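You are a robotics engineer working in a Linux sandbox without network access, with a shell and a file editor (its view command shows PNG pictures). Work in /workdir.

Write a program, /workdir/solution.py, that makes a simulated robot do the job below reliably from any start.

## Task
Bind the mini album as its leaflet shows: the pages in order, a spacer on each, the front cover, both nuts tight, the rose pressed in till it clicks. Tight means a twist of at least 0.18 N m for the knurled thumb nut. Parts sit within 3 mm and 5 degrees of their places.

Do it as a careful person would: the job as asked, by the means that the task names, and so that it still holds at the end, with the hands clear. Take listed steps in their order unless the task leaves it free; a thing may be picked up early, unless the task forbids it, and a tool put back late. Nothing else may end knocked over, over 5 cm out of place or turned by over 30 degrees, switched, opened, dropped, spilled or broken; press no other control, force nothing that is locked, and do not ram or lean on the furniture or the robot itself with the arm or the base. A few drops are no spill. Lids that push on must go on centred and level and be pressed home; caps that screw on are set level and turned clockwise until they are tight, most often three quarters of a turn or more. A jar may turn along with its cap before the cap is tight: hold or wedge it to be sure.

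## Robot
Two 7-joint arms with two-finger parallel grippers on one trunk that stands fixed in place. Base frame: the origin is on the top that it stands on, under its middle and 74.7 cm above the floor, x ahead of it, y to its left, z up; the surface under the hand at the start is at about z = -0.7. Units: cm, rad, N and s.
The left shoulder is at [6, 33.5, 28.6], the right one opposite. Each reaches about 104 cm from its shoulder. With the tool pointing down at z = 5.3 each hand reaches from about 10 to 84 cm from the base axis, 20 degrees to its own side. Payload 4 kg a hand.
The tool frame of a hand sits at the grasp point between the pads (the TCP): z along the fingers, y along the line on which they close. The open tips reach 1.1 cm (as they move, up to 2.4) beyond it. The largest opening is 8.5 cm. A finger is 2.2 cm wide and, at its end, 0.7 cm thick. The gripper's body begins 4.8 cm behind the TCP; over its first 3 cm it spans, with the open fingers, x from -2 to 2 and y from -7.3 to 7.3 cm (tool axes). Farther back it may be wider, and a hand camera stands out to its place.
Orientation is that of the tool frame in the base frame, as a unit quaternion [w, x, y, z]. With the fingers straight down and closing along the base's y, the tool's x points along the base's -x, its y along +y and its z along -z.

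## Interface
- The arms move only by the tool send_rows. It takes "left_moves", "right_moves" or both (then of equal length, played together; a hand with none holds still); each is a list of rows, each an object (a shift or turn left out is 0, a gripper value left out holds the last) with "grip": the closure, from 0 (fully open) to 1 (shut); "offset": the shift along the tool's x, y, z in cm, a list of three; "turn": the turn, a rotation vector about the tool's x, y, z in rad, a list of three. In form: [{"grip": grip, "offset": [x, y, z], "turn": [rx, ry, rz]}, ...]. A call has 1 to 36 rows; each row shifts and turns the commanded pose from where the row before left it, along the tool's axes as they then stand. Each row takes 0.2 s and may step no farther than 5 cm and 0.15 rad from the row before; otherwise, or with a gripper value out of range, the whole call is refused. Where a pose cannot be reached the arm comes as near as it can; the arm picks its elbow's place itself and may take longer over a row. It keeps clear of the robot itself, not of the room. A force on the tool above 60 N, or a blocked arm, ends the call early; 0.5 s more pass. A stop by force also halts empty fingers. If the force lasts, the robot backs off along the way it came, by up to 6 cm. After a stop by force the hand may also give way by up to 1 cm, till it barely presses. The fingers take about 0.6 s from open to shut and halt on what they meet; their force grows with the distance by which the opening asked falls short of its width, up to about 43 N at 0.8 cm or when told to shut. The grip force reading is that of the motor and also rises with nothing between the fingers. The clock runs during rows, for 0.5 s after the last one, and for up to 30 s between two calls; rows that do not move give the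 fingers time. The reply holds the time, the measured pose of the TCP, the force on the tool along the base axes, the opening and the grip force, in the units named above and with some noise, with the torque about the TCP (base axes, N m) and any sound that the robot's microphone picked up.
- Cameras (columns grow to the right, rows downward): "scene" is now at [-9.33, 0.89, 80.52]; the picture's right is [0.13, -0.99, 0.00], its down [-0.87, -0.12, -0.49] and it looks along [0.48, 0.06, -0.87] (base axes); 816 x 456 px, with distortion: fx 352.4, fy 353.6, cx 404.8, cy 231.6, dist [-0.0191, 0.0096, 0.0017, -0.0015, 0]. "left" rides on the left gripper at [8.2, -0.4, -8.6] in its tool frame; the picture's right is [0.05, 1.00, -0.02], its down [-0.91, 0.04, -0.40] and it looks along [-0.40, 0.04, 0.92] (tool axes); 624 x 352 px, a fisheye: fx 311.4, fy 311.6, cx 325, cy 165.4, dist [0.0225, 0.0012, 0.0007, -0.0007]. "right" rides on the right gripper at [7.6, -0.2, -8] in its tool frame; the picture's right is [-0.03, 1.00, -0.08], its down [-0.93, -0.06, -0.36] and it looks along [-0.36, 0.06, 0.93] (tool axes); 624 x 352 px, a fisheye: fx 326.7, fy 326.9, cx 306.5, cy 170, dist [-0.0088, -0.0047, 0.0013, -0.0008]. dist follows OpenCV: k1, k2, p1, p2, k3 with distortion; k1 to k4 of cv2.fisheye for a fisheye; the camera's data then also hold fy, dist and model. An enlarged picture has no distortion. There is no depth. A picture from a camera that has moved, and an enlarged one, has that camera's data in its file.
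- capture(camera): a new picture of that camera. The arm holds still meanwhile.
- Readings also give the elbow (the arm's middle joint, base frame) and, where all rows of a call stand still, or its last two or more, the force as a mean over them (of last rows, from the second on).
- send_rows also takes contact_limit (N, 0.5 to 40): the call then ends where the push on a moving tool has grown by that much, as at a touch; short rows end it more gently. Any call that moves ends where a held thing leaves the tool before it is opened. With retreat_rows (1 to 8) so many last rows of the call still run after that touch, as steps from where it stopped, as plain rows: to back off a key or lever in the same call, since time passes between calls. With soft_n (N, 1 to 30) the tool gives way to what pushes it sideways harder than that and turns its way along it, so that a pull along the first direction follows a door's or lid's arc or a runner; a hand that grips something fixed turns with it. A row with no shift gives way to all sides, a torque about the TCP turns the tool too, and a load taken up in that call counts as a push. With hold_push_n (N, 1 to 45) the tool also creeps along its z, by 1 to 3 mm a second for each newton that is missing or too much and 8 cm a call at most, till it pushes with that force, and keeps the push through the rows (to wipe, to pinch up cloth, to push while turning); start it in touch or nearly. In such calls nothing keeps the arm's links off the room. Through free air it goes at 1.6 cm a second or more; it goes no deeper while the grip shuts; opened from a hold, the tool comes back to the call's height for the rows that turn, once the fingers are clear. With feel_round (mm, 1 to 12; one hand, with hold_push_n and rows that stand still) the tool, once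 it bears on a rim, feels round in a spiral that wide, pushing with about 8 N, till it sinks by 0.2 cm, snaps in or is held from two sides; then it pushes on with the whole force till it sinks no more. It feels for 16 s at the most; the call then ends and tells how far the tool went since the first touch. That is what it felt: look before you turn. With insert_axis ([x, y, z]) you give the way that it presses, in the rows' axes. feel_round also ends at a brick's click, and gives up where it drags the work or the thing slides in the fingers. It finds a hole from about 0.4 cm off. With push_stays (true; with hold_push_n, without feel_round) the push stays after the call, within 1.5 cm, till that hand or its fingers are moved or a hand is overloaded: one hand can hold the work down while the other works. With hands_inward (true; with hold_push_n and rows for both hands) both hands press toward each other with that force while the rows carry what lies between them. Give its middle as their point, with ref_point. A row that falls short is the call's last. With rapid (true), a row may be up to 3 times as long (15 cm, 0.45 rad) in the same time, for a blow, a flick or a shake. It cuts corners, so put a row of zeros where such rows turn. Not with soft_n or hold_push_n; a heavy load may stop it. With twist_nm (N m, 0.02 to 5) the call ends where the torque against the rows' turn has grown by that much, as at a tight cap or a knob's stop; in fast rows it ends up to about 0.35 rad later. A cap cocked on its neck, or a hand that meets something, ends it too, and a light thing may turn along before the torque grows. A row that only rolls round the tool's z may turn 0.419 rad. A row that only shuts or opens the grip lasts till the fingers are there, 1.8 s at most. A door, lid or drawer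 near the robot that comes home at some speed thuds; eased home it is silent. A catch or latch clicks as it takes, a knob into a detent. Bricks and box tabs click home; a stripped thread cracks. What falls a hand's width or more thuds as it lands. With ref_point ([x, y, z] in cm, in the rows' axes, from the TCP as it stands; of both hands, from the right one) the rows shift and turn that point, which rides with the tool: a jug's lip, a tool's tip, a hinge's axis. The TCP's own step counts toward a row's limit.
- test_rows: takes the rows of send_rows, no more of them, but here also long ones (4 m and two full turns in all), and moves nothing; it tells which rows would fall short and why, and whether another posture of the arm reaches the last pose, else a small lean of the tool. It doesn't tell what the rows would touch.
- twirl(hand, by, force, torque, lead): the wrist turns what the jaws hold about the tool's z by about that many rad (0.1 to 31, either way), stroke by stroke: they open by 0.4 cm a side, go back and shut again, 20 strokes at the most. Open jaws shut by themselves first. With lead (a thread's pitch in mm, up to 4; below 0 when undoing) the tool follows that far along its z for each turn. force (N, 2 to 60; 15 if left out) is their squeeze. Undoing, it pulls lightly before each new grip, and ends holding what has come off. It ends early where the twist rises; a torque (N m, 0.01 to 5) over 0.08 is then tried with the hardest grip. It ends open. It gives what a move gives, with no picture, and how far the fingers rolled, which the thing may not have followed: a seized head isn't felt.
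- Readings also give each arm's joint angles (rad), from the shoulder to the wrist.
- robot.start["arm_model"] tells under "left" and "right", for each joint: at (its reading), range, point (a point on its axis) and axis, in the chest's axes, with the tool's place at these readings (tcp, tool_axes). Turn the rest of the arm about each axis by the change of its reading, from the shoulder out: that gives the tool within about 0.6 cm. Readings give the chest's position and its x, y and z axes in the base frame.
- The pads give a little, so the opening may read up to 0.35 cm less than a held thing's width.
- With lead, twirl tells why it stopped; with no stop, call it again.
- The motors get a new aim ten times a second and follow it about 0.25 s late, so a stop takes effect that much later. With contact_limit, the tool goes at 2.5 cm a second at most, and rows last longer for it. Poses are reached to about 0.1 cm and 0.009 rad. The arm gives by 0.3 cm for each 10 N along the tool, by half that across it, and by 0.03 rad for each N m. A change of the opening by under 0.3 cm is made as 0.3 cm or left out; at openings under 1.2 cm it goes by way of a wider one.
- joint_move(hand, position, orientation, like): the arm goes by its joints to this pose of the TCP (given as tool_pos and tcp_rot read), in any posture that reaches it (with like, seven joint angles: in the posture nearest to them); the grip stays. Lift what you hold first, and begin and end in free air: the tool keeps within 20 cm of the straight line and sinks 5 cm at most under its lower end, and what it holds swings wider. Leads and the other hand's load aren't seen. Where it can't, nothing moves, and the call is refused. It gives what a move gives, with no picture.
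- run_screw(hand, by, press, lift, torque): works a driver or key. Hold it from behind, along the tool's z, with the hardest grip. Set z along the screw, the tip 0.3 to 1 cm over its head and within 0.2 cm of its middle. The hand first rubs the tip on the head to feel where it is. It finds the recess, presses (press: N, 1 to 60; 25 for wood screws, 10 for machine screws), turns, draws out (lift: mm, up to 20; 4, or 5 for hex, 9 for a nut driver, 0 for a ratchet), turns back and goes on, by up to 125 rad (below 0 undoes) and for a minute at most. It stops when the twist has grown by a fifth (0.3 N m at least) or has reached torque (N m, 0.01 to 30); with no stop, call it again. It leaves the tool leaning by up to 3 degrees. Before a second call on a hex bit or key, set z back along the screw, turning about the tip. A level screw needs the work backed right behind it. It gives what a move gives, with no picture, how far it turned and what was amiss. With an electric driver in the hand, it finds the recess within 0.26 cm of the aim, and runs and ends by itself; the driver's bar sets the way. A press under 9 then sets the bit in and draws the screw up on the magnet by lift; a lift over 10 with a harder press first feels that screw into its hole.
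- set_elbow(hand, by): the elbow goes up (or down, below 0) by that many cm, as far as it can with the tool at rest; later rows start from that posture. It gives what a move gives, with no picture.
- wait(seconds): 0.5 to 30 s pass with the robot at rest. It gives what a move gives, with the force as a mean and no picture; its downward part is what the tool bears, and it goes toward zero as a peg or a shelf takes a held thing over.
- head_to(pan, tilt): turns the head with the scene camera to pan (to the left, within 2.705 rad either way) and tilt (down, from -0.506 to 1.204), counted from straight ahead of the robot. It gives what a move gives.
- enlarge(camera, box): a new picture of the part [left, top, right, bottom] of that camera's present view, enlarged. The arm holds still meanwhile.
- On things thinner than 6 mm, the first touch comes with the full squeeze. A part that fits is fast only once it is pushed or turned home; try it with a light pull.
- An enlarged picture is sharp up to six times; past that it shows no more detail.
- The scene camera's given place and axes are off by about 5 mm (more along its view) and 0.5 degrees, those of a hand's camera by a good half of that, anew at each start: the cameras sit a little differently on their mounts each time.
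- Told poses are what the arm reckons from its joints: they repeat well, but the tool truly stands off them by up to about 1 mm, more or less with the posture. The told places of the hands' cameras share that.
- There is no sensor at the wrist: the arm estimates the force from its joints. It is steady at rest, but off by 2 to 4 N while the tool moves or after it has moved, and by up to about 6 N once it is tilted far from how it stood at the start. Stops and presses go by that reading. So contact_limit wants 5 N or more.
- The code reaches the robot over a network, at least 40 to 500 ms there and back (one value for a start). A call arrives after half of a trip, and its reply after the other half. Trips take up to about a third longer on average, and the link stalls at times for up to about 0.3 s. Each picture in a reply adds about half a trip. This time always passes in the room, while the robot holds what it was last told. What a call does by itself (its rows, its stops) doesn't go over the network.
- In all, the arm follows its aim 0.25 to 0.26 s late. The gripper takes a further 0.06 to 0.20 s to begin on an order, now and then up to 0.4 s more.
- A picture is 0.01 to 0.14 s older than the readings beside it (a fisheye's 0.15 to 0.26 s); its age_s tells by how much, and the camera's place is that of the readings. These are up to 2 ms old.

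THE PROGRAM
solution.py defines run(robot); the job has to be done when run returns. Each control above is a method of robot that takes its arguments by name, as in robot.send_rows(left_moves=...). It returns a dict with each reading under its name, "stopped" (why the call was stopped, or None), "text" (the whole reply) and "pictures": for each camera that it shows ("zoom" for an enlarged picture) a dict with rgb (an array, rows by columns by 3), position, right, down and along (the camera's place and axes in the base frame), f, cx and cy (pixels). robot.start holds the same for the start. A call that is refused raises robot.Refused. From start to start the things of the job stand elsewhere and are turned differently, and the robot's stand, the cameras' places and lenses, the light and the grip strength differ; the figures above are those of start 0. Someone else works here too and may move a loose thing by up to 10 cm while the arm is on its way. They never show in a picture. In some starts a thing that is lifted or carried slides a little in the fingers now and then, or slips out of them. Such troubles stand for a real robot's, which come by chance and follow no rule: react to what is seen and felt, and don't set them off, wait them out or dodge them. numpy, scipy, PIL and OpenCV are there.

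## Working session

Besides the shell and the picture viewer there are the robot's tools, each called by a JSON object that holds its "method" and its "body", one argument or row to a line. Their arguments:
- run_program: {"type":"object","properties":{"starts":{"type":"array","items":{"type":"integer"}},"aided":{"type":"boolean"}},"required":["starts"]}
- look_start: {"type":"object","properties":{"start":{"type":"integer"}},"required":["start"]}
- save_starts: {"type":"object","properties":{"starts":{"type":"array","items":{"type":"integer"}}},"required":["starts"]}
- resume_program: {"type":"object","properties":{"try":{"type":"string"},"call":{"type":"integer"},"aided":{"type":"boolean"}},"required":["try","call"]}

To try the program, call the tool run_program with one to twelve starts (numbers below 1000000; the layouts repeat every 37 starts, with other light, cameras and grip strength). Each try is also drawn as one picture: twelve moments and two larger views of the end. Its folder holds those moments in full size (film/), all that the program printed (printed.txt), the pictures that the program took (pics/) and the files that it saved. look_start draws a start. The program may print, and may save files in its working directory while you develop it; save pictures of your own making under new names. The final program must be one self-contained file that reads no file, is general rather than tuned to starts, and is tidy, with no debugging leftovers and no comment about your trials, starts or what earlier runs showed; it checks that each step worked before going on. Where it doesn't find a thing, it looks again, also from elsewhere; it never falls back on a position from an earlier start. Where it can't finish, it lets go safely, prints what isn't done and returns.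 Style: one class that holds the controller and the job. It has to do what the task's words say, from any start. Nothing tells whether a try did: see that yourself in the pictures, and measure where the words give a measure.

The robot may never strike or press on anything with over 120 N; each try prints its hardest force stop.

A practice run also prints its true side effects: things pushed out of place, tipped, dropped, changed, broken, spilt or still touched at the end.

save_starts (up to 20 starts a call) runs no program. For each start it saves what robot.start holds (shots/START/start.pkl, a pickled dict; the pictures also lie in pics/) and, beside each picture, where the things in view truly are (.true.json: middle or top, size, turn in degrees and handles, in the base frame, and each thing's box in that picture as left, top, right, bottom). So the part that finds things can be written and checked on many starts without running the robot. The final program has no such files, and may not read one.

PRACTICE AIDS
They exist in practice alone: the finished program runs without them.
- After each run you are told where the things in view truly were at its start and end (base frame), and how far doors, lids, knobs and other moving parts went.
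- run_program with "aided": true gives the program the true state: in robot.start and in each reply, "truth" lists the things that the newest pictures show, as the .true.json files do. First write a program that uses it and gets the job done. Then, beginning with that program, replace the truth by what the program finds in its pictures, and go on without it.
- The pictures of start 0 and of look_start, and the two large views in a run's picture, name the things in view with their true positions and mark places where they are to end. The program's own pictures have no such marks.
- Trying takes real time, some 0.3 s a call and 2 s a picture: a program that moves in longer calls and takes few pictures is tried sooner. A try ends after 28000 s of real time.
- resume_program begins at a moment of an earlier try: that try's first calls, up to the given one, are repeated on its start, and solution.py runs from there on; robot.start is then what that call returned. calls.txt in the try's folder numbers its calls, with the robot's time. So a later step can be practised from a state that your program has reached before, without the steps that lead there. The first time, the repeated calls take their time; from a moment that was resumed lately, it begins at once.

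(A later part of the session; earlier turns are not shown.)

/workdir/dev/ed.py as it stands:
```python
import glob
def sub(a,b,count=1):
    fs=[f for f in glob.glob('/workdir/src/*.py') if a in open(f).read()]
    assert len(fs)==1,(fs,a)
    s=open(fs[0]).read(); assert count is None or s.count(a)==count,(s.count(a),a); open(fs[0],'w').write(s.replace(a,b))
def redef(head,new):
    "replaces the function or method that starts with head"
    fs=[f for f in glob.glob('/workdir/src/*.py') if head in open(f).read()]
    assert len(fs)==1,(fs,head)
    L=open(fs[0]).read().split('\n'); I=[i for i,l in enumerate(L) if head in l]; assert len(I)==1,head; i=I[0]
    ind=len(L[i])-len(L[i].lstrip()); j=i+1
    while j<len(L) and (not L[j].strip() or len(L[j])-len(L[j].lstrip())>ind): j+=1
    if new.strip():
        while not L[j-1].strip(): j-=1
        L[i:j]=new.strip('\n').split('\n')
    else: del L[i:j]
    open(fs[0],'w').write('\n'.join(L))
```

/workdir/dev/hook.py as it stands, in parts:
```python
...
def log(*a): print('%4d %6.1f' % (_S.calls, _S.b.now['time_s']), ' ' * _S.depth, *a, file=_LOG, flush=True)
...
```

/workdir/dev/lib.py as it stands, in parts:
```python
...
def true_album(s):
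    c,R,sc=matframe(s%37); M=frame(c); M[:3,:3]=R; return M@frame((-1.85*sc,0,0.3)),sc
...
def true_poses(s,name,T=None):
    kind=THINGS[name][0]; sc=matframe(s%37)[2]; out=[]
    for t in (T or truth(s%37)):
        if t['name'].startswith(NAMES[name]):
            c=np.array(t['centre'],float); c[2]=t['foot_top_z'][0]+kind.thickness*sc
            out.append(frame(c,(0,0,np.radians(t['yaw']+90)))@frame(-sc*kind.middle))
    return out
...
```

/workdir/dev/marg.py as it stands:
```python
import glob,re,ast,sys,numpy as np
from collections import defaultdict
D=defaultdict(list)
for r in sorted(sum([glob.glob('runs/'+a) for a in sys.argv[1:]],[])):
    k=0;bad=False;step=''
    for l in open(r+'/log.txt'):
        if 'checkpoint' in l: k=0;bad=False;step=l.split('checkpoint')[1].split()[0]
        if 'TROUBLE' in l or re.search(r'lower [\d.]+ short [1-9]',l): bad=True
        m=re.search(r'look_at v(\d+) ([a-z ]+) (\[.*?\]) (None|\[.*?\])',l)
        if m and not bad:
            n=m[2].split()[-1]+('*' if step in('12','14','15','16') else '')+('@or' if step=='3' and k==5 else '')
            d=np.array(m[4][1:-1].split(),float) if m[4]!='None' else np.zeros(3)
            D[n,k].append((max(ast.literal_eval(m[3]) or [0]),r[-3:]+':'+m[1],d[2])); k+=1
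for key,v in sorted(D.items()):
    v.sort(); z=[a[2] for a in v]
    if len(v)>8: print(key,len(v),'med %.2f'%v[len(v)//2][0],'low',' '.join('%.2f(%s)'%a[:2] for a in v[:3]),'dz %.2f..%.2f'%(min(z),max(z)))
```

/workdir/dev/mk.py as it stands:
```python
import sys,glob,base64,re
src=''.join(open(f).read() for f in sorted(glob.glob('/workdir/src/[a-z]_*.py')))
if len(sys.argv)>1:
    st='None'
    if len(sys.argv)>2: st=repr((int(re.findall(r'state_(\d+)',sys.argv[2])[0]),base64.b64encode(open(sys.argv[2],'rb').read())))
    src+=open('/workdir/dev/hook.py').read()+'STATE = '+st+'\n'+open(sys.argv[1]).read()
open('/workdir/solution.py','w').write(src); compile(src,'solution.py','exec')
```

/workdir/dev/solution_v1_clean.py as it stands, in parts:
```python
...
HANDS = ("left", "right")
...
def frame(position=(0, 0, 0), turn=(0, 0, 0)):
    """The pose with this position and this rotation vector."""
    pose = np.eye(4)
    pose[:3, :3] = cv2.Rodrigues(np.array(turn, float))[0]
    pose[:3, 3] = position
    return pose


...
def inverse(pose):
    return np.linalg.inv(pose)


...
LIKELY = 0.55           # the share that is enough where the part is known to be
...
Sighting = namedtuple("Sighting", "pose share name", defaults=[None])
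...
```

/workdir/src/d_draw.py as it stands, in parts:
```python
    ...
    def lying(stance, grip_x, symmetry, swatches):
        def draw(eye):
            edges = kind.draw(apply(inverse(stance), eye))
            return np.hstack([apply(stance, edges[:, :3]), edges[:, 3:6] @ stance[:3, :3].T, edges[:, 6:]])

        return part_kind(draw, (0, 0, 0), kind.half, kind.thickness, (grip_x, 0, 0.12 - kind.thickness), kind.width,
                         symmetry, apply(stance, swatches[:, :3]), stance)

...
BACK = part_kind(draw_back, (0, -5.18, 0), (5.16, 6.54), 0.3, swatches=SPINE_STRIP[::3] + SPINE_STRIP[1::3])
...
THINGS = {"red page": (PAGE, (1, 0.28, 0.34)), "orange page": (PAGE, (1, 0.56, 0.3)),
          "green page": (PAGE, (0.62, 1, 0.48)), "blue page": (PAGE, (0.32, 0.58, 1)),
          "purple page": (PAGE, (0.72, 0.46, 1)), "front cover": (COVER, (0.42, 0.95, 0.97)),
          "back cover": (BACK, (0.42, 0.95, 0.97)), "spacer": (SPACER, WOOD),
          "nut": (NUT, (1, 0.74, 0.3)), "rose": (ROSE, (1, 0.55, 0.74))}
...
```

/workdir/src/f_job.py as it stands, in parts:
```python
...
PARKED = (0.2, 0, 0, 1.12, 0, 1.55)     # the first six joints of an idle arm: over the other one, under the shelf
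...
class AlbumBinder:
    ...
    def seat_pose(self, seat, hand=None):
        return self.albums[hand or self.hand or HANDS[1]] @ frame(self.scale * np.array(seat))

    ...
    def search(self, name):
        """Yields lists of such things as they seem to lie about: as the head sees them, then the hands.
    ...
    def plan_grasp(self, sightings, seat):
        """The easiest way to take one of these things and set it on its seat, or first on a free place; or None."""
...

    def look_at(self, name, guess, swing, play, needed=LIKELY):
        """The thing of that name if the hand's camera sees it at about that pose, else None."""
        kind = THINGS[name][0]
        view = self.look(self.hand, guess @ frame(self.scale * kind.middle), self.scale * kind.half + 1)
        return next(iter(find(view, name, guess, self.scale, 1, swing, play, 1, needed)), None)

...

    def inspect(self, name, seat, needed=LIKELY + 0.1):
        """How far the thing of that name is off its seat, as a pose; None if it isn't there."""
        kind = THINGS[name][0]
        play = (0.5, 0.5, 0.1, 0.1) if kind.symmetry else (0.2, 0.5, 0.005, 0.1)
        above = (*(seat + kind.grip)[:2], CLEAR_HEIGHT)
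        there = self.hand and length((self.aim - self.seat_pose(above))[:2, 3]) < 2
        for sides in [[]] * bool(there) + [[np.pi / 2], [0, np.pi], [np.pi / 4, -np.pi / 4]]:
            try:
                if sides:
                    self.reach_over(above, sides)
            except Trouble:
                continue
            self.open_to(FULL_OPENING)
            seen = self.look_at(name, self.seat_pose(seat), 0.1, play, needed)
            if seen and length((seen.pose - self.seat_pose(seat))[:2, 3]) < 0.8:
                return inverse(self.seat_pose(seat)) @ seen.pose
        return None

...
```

```bash
cd /workdir && for r in runs/032_start20[0248] runs/032_start210; do echo == $r; grep -E "TROUBLE|FORCED|plan .*shift -?[1-9]|catch|push|MOVED" $r/log.txt | cut -c1-150; done; python3 dev/marg.py '032*' | grep spacer
```

```text
== runs/032_start200
  99  195.5  FORCED block (0,)
  99  195.5  plan 5  left cost 32.6 side 0.00 lean -0.15 shift -2.1 turn 0.00 [ -4.11 -33.7    0.79] [-0.003 -0.009  0.169]
 164  315.6  FORCED block (0, 2.2, -2.2)
 164  315.6  plan 4  right cost 22.0 side 3.14 lean 0.00 shift 4.8 turn 0.00 [  7.91 -36.73   0.74] [-0.012 -0.004 -0.107]
 249  466.0  FORCED block (0,)
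 249  466.0  plan 3  left cost 14.7 side 0.00 lean 0.00 shift -2.2 turn 0.00 [ -4.83 -39.06   0.9 ] [-0.015 -0.005 -0.093]
 315  586.5  FORCED block (0, 2.2, -2.2)
 315  586.5  plan 2  left cost 22.4 side 0.00 lean 0.00 shift -4.8 turn 0.00 [  7.03 -41.03   0.87] [-0.017 -0.005  0.113]
 399  737.0  FORCED block (0, 2.2, -2.2)
 399  737.0  plan 1  left cost 23.0 side 0.00 lean 0.00 shift -4.8 turn 0.00 [  6.69 -47.72   0.71] [-0.011 -0.001 -0.339]
== runs/032_start202
 102  180.1  TROUBLE in pick_up the spacer is no longer where it was
 108  187.6  FORCED search v31 [('spacer', '1.00')] [([-6.0, -27.1, 0.1], 0)]
 627 1122.0  push (48.0,) {} [-0.5, 0.9, 0.4] tips [-0.75 -6.74  6.66] True
== runs/032_start204
  94  156.4  FORCED block (0,)
  94  156.4  plan 5  left cost 32.4 side 0.00 lean 0.15 shift 2.1 turn 0.00 [ -4.71 -34.52   0.67] [-0.004 -0.013  0.006]
 159  259.8  FORCED block (0, 2.2, -2.2)
 159  259.8  plan 4  left cost 23.2 side 0.00 lean 0.00 shift -4.7 turn 0.00 [ 10.21 -33.93   0.99] [ 0.003 -0.008 -0.291]
 244  393.7  FORCED block (0,)
 244  393.7  plan 3  left cost 14.6 side 0.00 lean 0.00 shift 2.2 turn 0.00 [ -4.7  -39.61   0.69] [-0.003 -0.012  0.093]
 310  496.8  FORCED block (0, 2.2, -2.2)
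 310  496.8  plan 2  left cost 22.8 side 0.00 lean 0.00 shift -4.7 turn 0.00 [  7.02 -40.12   0.65] [-0.009 -0.008  0.126]
 394  626.1  FORCED block (0, 2.2, -2.2)
 394  626.1  plan 1  left cost 23.8 side 0.00 lean 0.00 shift -4.7 turn 0.00 [  7.78 -45.04   0.62] [-0.015 -0.011  0.212]
== runs/032_start208
  94  157.5  FORCED block (0,)
  94  157.5  plan 5  left cost 34.3 side 0.00 lean -0.15 shift -2.1 turn 0.00 [ -6.64 -34.32   0.65] [-0.008 -0.006 -0.005]
 161  265.0  FORCED block (0, 2.2, -2.2)
 161  265.0  plan 4  right cost 23.9 side 3.14 lean 0.00 shift 4.8 turn 0.00 [  7.95 -35.38   0.66] [-0.004  0.003 -0.186]
 245  398.6  FORCED block (0,)
 245  398.6  plan 3  right cost 15.1 side 0.00 lean 0.00 shift 2.2 turn 0.00 [ -4.82 -39.72   0.82] [-0.004 -0.002  0.144]
 256  418.2  TROUBLE in pick_up the fingers met something beside the spacer
 262  425.7  FORCED search v67 [('spacer', '1.00')] [([-3.6, -35.5, 0.1], 0)]
 262  425.7  plan 1  right cost 15.5 side 0.00 lean 0.00 shift -2.2 turn 0.00 [ -4.82 -39.72   0.82] [-0.003 -0.002  0.143]
 328  535.9  FORCED block (0, 2.2, -2.2)
 328  535.9  plan 2  right cost 24.5 side 3.14 lean 0.00 shift 4.8 turn 0.00 [  7.32 -40.13   0.67] [-0.007 -0.     0.11 ]
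 412  669.4  FORCED block (0, 2.2, -2.2)
 412  669.4  plan 1  right cost 26.8 side 0.00 lean 0.00 shift -4.8 turn 3.14 [  8.32 -44.16   0.62] [-0.005 -0.005  0.264]
 424  695.3  TROUBLE in pick_up the spacer has slipped out of the fingers
 430  701.0  FORCED search v107 [('spacer', '1.00')] [([8.8, -40.3, 0.1], 0)]
 430  701.0  plan 1  right cost 25.4 side 3.14 lean 0.00 shift 4.8 turn 0.00 [  7.57 -44.56   0.61] [-0.007 -0.003  0.159]
== runs/032_start210
  94  139.7  FORCED block (0,)
  94  139.7  plan 5  right cost 33.8 side 0.00 lean -0.15 shift -2.1 turn 0.00 [ -4.97 -35.51   0.45] [-0.017  0.014 -0.013]
 159  231.0  FORCED block (0, 2.2, -2.2)
 159  231.0  plan 4  right cost 23.7 side 0.00 lean 0.00 shift 4.7 turn 0.00 [ -6.08 -40.12   0.6 ] [-0.01   0.013 -0.113]
 247  351.4  FORCED block (0,)
 247  351.4  plan 3  right cost 14.9 side 0.00 lean 0.00 shift -2.2 turn 0.00 [  8.44 -36.26   0.58] [-0.016  0.016 -0.007]
 247  351.4  TROUBLE in call joint_move was refused: it found no way there; nothing moved
 252  357.1  plan 3  right cost 17.5 side 0.00 lean 0.00 shift -2.2 turn 0.00 [  8.35 -40.78   0.53] [-0.011  0.014  0.078]
 317  447.5  FORCED block (0, 2.2, -2.2)
 317  447.5  plan 2  right cost 24.5 side 3.14 lean 0.00 shift 4.7 turn 0.00 [  8.4  -36.24   0.59] [-0.014  0.016 -0.009]
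 401  564.0  FORCED block (0, 2.2, -2.2)
 401  564.0  plan 1  right cost 26.9 side 0.00 lean 0.00 shift -4.7 turn 3.14 [  8.48 -45.75   0.26] [-0.014  0.006  0.269]
('spacer', 0) 24 med 1.00 low 0.96(204:43) 0.98(204:79) 0.99(200:101) dz -0.49..0.24
('spacer', 1) 24 med 1.00 low 0.54(202:28) 0.98(202:49) 0.99(210:44) dz -0.07..0.03
('spacer', 2) 21 med 0.98 low 0.92(202:50) 0.92(204:29) 0.93(200:32) dz -0.03..0.11
('spacer', 3) 21 med 1.00 low 0.92(204:31) 0.94(200:70) 0.94(202:101) dz -0.04..0.06
('spacer', 4) 21 med 1.00 low 0.94(204:32) 0.95(200:35) 0.95(200:71) dz -0.06..0.05
('spacer', 5) 16 med 0.89 low 0.85(204:33) 0.85(210:33) 0.86(202:71) dz -0.13..0.11
('spacer', 6) 11 med 0.95 low 0.91(208:50) 0.94(204:86) 0.94(210:50) dz -0.01..0.05
('spacer', 7) 11 med 0.95 low 0.93(200:54) 0.93(208:51) 0.94(200:109) dz -0.03..0.05
('spacer', 8) 11 med 0.89 low 0.81(210:52) 0.84(204:52) 0.86(200:91) dz -0.04..0.16
```

```bash
cd /workdir && python3 - <<'E'
import glob,re,numpy as np
n=0
for f in sorted(glob.glob('runs/0[123]*/log.txt')):
    L=open(f).read().split('\n'); n+=1
    for i,l in enumerate(L):
        if 'no longer where' in l:
            a=[x for x in L[:i] if re.search(r' plan \d',x)][-1]; b=[x for x in L[i:] if re.search(r' plan \d',x)][:1]
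            def p(x):
                m=re.findall(r'\[([^\]]*)\]',x); return np.array(m[0].split(),float),float(m[1].split()[2])
            if b:
                try: (pa,ya),(pb,yb)=p(a),p(b[0]); print(f[5:18],l.split(' the ')[1][:10],pa[:2],(pb-pa)[:2].round(1),'%.1f'%np.hypot(*(pb-pa)[:2]),'turn %.2f'%(yb-ya))
                except Exception as e: pass
print(n)
E
```

```text
025_start117/ spacer is  [ -4.72 -36.31] [-1.1  2.7] 2.9 turn 0.02
025_start120/ spacer is  [ -7.04 -36.33] [9.8 2.1] 10.0 turn -0.01
028_start125/ spacer is  [ -4.53 -36.06] [ 4.3 -3.1] 5.3 turn -0.07
028_start127/ spacer is  [ -5.44 -42.19] [8.8 4.7] 10.0 turn -0.00
028_start131/ spacer is  [ -5.2  -37.56] [ 4.1 -0.2] 4.1 turn 0.00
029_start140/ spacer is  [  7.96 -44.2 ] [-21.5  20.9] 30.0 turn 1.32
029_start144/ nut is no  [-10.44 -47.68] [ 8.9 48.4] 49.2 turn 0.00
029_start146/ spacer is  [ 10.93 -40.42] [-17.8  37.4] 41.4 turn 1.35
029_start147/ spacer is  [  7.51 -40.88] [-15.6  33.1] 36.6 turn 1.65
030_start145/ nut on its [  2.87 -13.64] [-0.2 -0.6] 0.7 turn -3.15
030_start145/ nut on its [  2.86 -13.63] [-0.2 -0.6] 0.7 turn -3.16
030_start145/ nut on its [  2.85 -13.66] [-0.2 -0.6] 0.6 turn -3.15
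030_start145/ nut on its [  2.68 -14.28] [0. 0.] 0.0 turn -0.02
030_start145/ nut on its [  2.86 -13.63] [-0.2 -0.6] 0.7 turn -3.17
030_start145/ nut on its [  2.56 -14.26] [0.1 0. ] 0.1 turn -3.13
030_start145/ nut on its [  2.56 -14.24] [-0.7 -0. ] 0.7 turn -0.02
030_start145/ nut on its [  1.9  -14.28] [-0. -0.] 0.0 turn 0.03
030_start145/ nut on its [  1.89 -14.3 ] [0.8 0.1] 0.8 turn -0.01
030_start169/ rose is no [9.17 0.17] [ 0.2 -6.2] 6.2 turn 0.00
032_start202/ spacer is  [ -2.89 -33.49] [-2.7  1.1] 2.9 turn 0.00
91
```

```bash
cd /workdir && for s in 140 144 146 147; do grep -B4 -A3 "no longer where" runs/029_start$s/log.txt | grep -E "plan|search|TROUBLE" | cut -c1-190; done
```

```text
 290  396.2  plan 2  right cost 9.2 side 3.14 lean 0.00 shift -0.0 turn 0.00 [  7.96 -44.2    0.53] [-0.008 -0.001  0.006]
 298  407.4  TROUBLE in pick_up the spacer is no longer where it was
 303  414.2  FORCED search v78 [('spacer', '0.74')] []
 303  414.2  plan 1  left cost 9.4 side 0.00 lean 0.00 shift 0.0 turn 0.00 [-13.57 -23.31   0.92] [-0.032 -0.054  1.323]
 507  877.3  plan 1  left cost 4.0 side 0.79 lean 0.00 shift -0.0 turn 0.00 [-10.44 -47.68   1.38] [-0.003 -0.004 -0.001]
 516  893.9  TROUBLE in pick_up the nut is no longer where it was
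 522  904.0  FORCED search v123 [('nut', '0.90')] []
 522  904.0  plan 1  left cost 123.2 side 0.79 lean 0.45 shift -0.2 turn 0.00 [-1.51  0.67  5.5 ] [ 0.004 -0.014 -0.001]
 287  467.6  plan 2  right cost 6.2 side 3.14 lean 0.00 shift -0.0 turn 3.14 [ 10.93 -40.42   0.74] [-0.006 -0.012  0.243]
 295  484.7  TROUBLE in pick_up the spacer is no longer where it was
 300  491.8  FORCED search v79 [('spacer', '0.81'), ('spacer', '0.81')] []
 300  491.8  plan 2  left cost 5.2 side 0.00 lean 0.00 shift 0.0 turn 0.00 [-6.83 -3.07  5.1 ] [0.217 0.116 1.596]
 287  432.4  plan 2  right cost 4.0 side 0.00 lean 0.00 shift 0.0 turn 0.00 [  7.51 -40.88   0.79] [-0.003 -0.012 -0.074]
 296  445.8  TROUBLE in pick_up the spacer is no longer where it was
 301  454.6  FORCED search v78 [('spacer', '0.81'), ('spacer', '0.80')] []
 301  454.6  plan 2  right cost 6.6 side 0.00 lean 0.00 shift 0.0 turn 3.14 [-8.1  -7.8   8.51] [0.307 0.249 1.579]
```

```bash
cd /workdir && python3 - <<'E'
exec(open('dev/ed.py').read())
sub("def inspect(self, name, seat, needed=LIKELY + 0.1):","def inspect(self, name, seat, needed=None):")
sub('''    def look_at(self, name, guess, swing, play, needed=LIKELY):
        """The thing of that name if the hand's camera sees it at about that pose, else None."""
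        kind = THINGS[name][0]
''','''    def look_at(self, name, guess, swing, play, needed=None):
        """The thing of that name if the hand's camera sees it at about that pose, else None."""
        kind = THINGS[name][0]
        needed = needed or (LIKELY if kind.round else LIKELY + 0.1)
''')
E
cat dev/k6.py; ls shots | head -50 | tr '\n' ' '; python3 - <<'E'
import json,glob
names={}
for f in glob.glob('/workdir/shots/*/pics/*.true.json'):
    d=json.load(open(f))
    for t in (d if isinstance(d,list) else d.get('things',d)):
        names.setdefault(t['name'],t)
for k,t in names.items(): print(k,{a:b for a,b in t.items() if a in('size','centre','top')})
E
```

```text
import sys
exec(open('/workdir/dev/lib.py').read().replace("/workdir/src/",sys.argv[1]+'/'))
d=pickle.load(open(sorted(glob.glob('runs/021_start0/state_*.pkl'))[0],'rb')); b=AlbumBinder.__new__(AlbumBinder); b.__dict__.update(d); b.attempted=[]
for h in HANDS: b.now[h+'_joint angles']=[*PARKED,0]
for s in (1,4,5,9,12,13,19,21,23,28,29,31):
    A,b.scale=true_album(s); b.albums=dict.fromkeys(HANDS,A); b.bench=b.seat_pose(BACK.middle); out=[]; T=0
    for name,z in (('red page',.2),('blue page',3.2),('purple page',4.2),('spacer',5),('front cover',5.32),('nut',7)):
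        b.laid={(0,0,min(5.32,z-THINGS[name][0].thickness)):'x'}; c=[]
        for p in true_poses(s,name):
            t=time.process_time(); r=b.plan_grasp([Sighting(p,1,name)],np.array([-3.2*(name=='nut'),0,z])); T=max(T,time.process_time()-t)
            c.append('NONE' if r is None else '%s%.0f'%(r.hand[0],r.cost))
        out.append(name[:3]+':'+','.join(c))
    print(s,' '.join(out),'%.0fs'%T)
0 1 10 103 11 111 12 13 14 15 16 17 18 19 2 20 21 22 23 24 25 26 27 28 29 3 30 31 32 33 34 35 36 37 370000 38 4 5 6 66 7 74 75 8 9 999999 red album page {'centre': [21.6, 27.5, 1.1], 'size': [12.6, 9.8, 1.0]}
spine spacer {'centre': [44.5, -34.3, 0.3], 'size': [2.0, 9.8, 0.8]}
orange album page {'centre': [36.9, 14.0, 1.1], 'size': [12.6, 9.8, 1.0]}
green album page {'centre': [42.7, -21.7, 1.1], 'size': [12.6, 9.8, 1.0]}
blue album page {'centre': [34.4, 29.6, 1.1], 'size': [12.6, 9.8, 1.0]}
purple album page {'centre': [24.1, 11.9, 1.1], 'size': [12.6, 9.8, 1.0]}
album front cover {'centre': [28.7, -24.5, 1.2], 'size': [13.2, 10.4, 1.2]}
knurled thumb nut {'centre': [35.5, -47.4, 0.5], 'size': [2.4, 2.3, 1.1]}
resin rose {'centre': [41.5, 3.0, 0.8], 'size': [3.0, 3.0, 1.8]}
album leaflet {'centre': [54.6, 23.0, 12.9], 'size': [43.5, 19.9, 27.5]}
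light box leaflet {'centre': [63.3, -22.8, 12.9], 'size': [43.5, 19.9, 27.5]}
album back cover {'centre': [29.7, -19.6, 3.4], 'size': [13.5, 10.7, 6.9]}
album work board {'centre': [32.7, -6.6, 0.1], 'size': [86.5, 27.3, 1.5]}
```

```bash
cd /workdir && cat > dev/k7.py <<'E'
import sys
exec(open('/workdir/dev/lib.py').read())
from multiprocessing import Pool
d=pickle.load(open(sorted(glob.glob('runs/021_start0/state_*.pkl'))[0],'rb')); b=AlbumBinder.__new__(AlbumBinder); b.__dict__.update(d); b.attempted=[]; b.blocked=[]; b.vacated=[]
for h in HANDS: b.now[h+'_joint angles']=[*PARKED,0]
def work(s):
    rng=np.random.default_rng(s); out=[]
    A,b.scale=true_album(s); b.albums=dict.fromkeys(HANDS,A); b.bench=b.seat_pose(BACK.middle)
    b.vacated=true_poses(s,'spacer')[:2]
    for name,z,n in (('spacer',3,2),('nut',7,2),('rose',7,2)):
        b.laid={(0,0,min(5.32,z-THINGS[name][0].thickness)):'x'}
        for p in true_poses(s,name):
            for _ in range(n):
                a=rng.uniform(0,6.28); r=rng.uniform(6,10); q=frame((r*np.cos(a),r*np.sin(a),0))@p
                x,y=(inverse(b.bench)@q)[:2,3]; hx=THINGS[name][0].half
                if x+hx[0]>17.5 or (abs(x)<6+hx[0] and abs(y)<7.5+hx[1]): continue
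                r=b.plan_grasp([Sighting(q,1,name)],np.array([-3.2*(name=='nut'),-6.5*(name=='rose'),z]))
                out.append((s,name,round(x,1),round(y,1),None if r is None else round(r.cost)))
    return out
if __name__=='__main__':
    with Pool(2) as p: R=sum(p.map(work,(1,4,5,9,12,13,19,21,23,28,29,31)),[])
    print(len(R)); print([r for r in R if r[4] is None]); print([r for r in R if r[4] and r[4]>50])
E
time python3 dev/k7.py | sed 's/np.float64//g'
```

```text
155
[]
[(19, 'nut', (-20.0), (-32.3), 66)]
real	1m7.589s
user	1m48.521s
sys	0m0.160s
```

```bash
cd /workdir && cat > dev/k8.py <<'E'
exec(open('/workdir/dev/k7.py').read().split('def work')[0])
def work(s):
    out=[]
    A,b.scale=true_album(s); b.albums=dict.fromkeys(HANDS,A); b.bench=b.seat_pose(BACK.middle)
    b.vacated=true_poses(s,'spacer')[:2]
    ys={n:min((inverse(b.bench)@p)[1,3] for p in true_poses(s,n)) for n in('spacer','nut')}
    for name,z,pts in (('spacer',3,[(8,-47),(8,-49),(8,-51),(-6,-47),(12.5,-30),(12.5,-44),(-17,-30)]),('nut',7,[(-4,-50),(-4,-53),(-10,-53),(-20,-40),(-18,-34)]),('rose',7,[(15.5,7),(15.5,0),(8,0),(7.5,5),(3,9.5)])):
        b.laid={(0,0,min(5.32,z-THINGS[name][0].thickness)):'x'}; c=[]
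        for x,y in pts:
            r=b.plan_grasp([Sighting(b.lying(THINGS[name][0],x,y),1,name)],np.array([-3.2*(name=='nut'),-6.5*(name=='rose'),z]))
            c.append('NONE' if r is None else '%.0f'%r.cost)
        out.append(name+':'+','.join(c))
    return '%d %s miny %.0f %.0f %s'%(s,b.bench[:2,3].round(),ys['spacer'],ys['nut'],' '.join(out))
if __name__=='__main__':
    with Pool(2) as p: print('\n'.join(p.map(work,(1,4,5,9,12,13,19,21,23,28,29,31))))
E
time python3 dev/k8.py
```

```text
1 [ 29. -25.] miny -34 -34 spacer:7,8,NONE,7,8,7,43 nut:12,21,21,6,14 rose:15,16,16,19,13
4 [30. -9.] miny -35 -36 spacer:7,9,NONE,6,8,8,42 nut:11,21,21,17,24 rose:15,15,17,21,15
5 [29.  2.] miny -35 -37 spacer:7,8,NONE,25,7,7,NONE nut:24,37,NONE,NONE,NONE rose:16,15,21,25,17
9 [31. 12.] miny -36 -35 spacer:7,8,NONE,5,6,7,5 nut:10,19,28,15,4 rose:16,16,15,18,12
12 [29. 10.] miny -34 -37 spacer:7,8,NONE,14,6,7,5 nut:10,27,31,44,15 rose:16,15,15,17,11
13 [29.  6.] miny -32 -36 spacer:7,9,NONE,24,6,7,24 nut:22,35,35,NONE,39 rose:16,15,15,17,11
19 [32.  1.] miny -35 -33 spacer:7,8,NONE,34,6,7,NONE nut:31,35,NONE,NONE,NONE rose:15,15,14,17,10
21 [29.  9.] miny -35 -36 spacer:7,8,NONE,14,6,7,5 nut:11,19,32,34,15 rose:16,15,15,18,11
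23 [35. -7.] miny -34 -37 spacer:7,8,NONE,5,7,8,28 nut:11,20,20,14,21 rose:15,15,15,18,12
28 [28.  8.] miny -37 -36 spacer:7,9,NONE,15,6,7,11 nut:11,19,35,43,24 rose:16,16,18,21,16
29 [ 31. -10.] miny -34 -36 spacer:7,9,NONE,6,8,8,36 nut:11,21,21,14,22 rose:15,15,16,20,14
31 [34. -4.] miny -37 -35 spacer:7,9,NONE,25,7,7,55 nut:14,41,NONE,NONE,NONE rose:16,15,19,22,16
real	3m18.521s
user	6m5.491s
sys	0m0.064s
```

```bash
cd /workdir && python3 dev/mk.py && awk 'length>120' solution.py; python3 -m pyflakes solution.py 2>/dev/null; cp solution.py dev/solution_v2_clean.py
```

```text
(no output)
```

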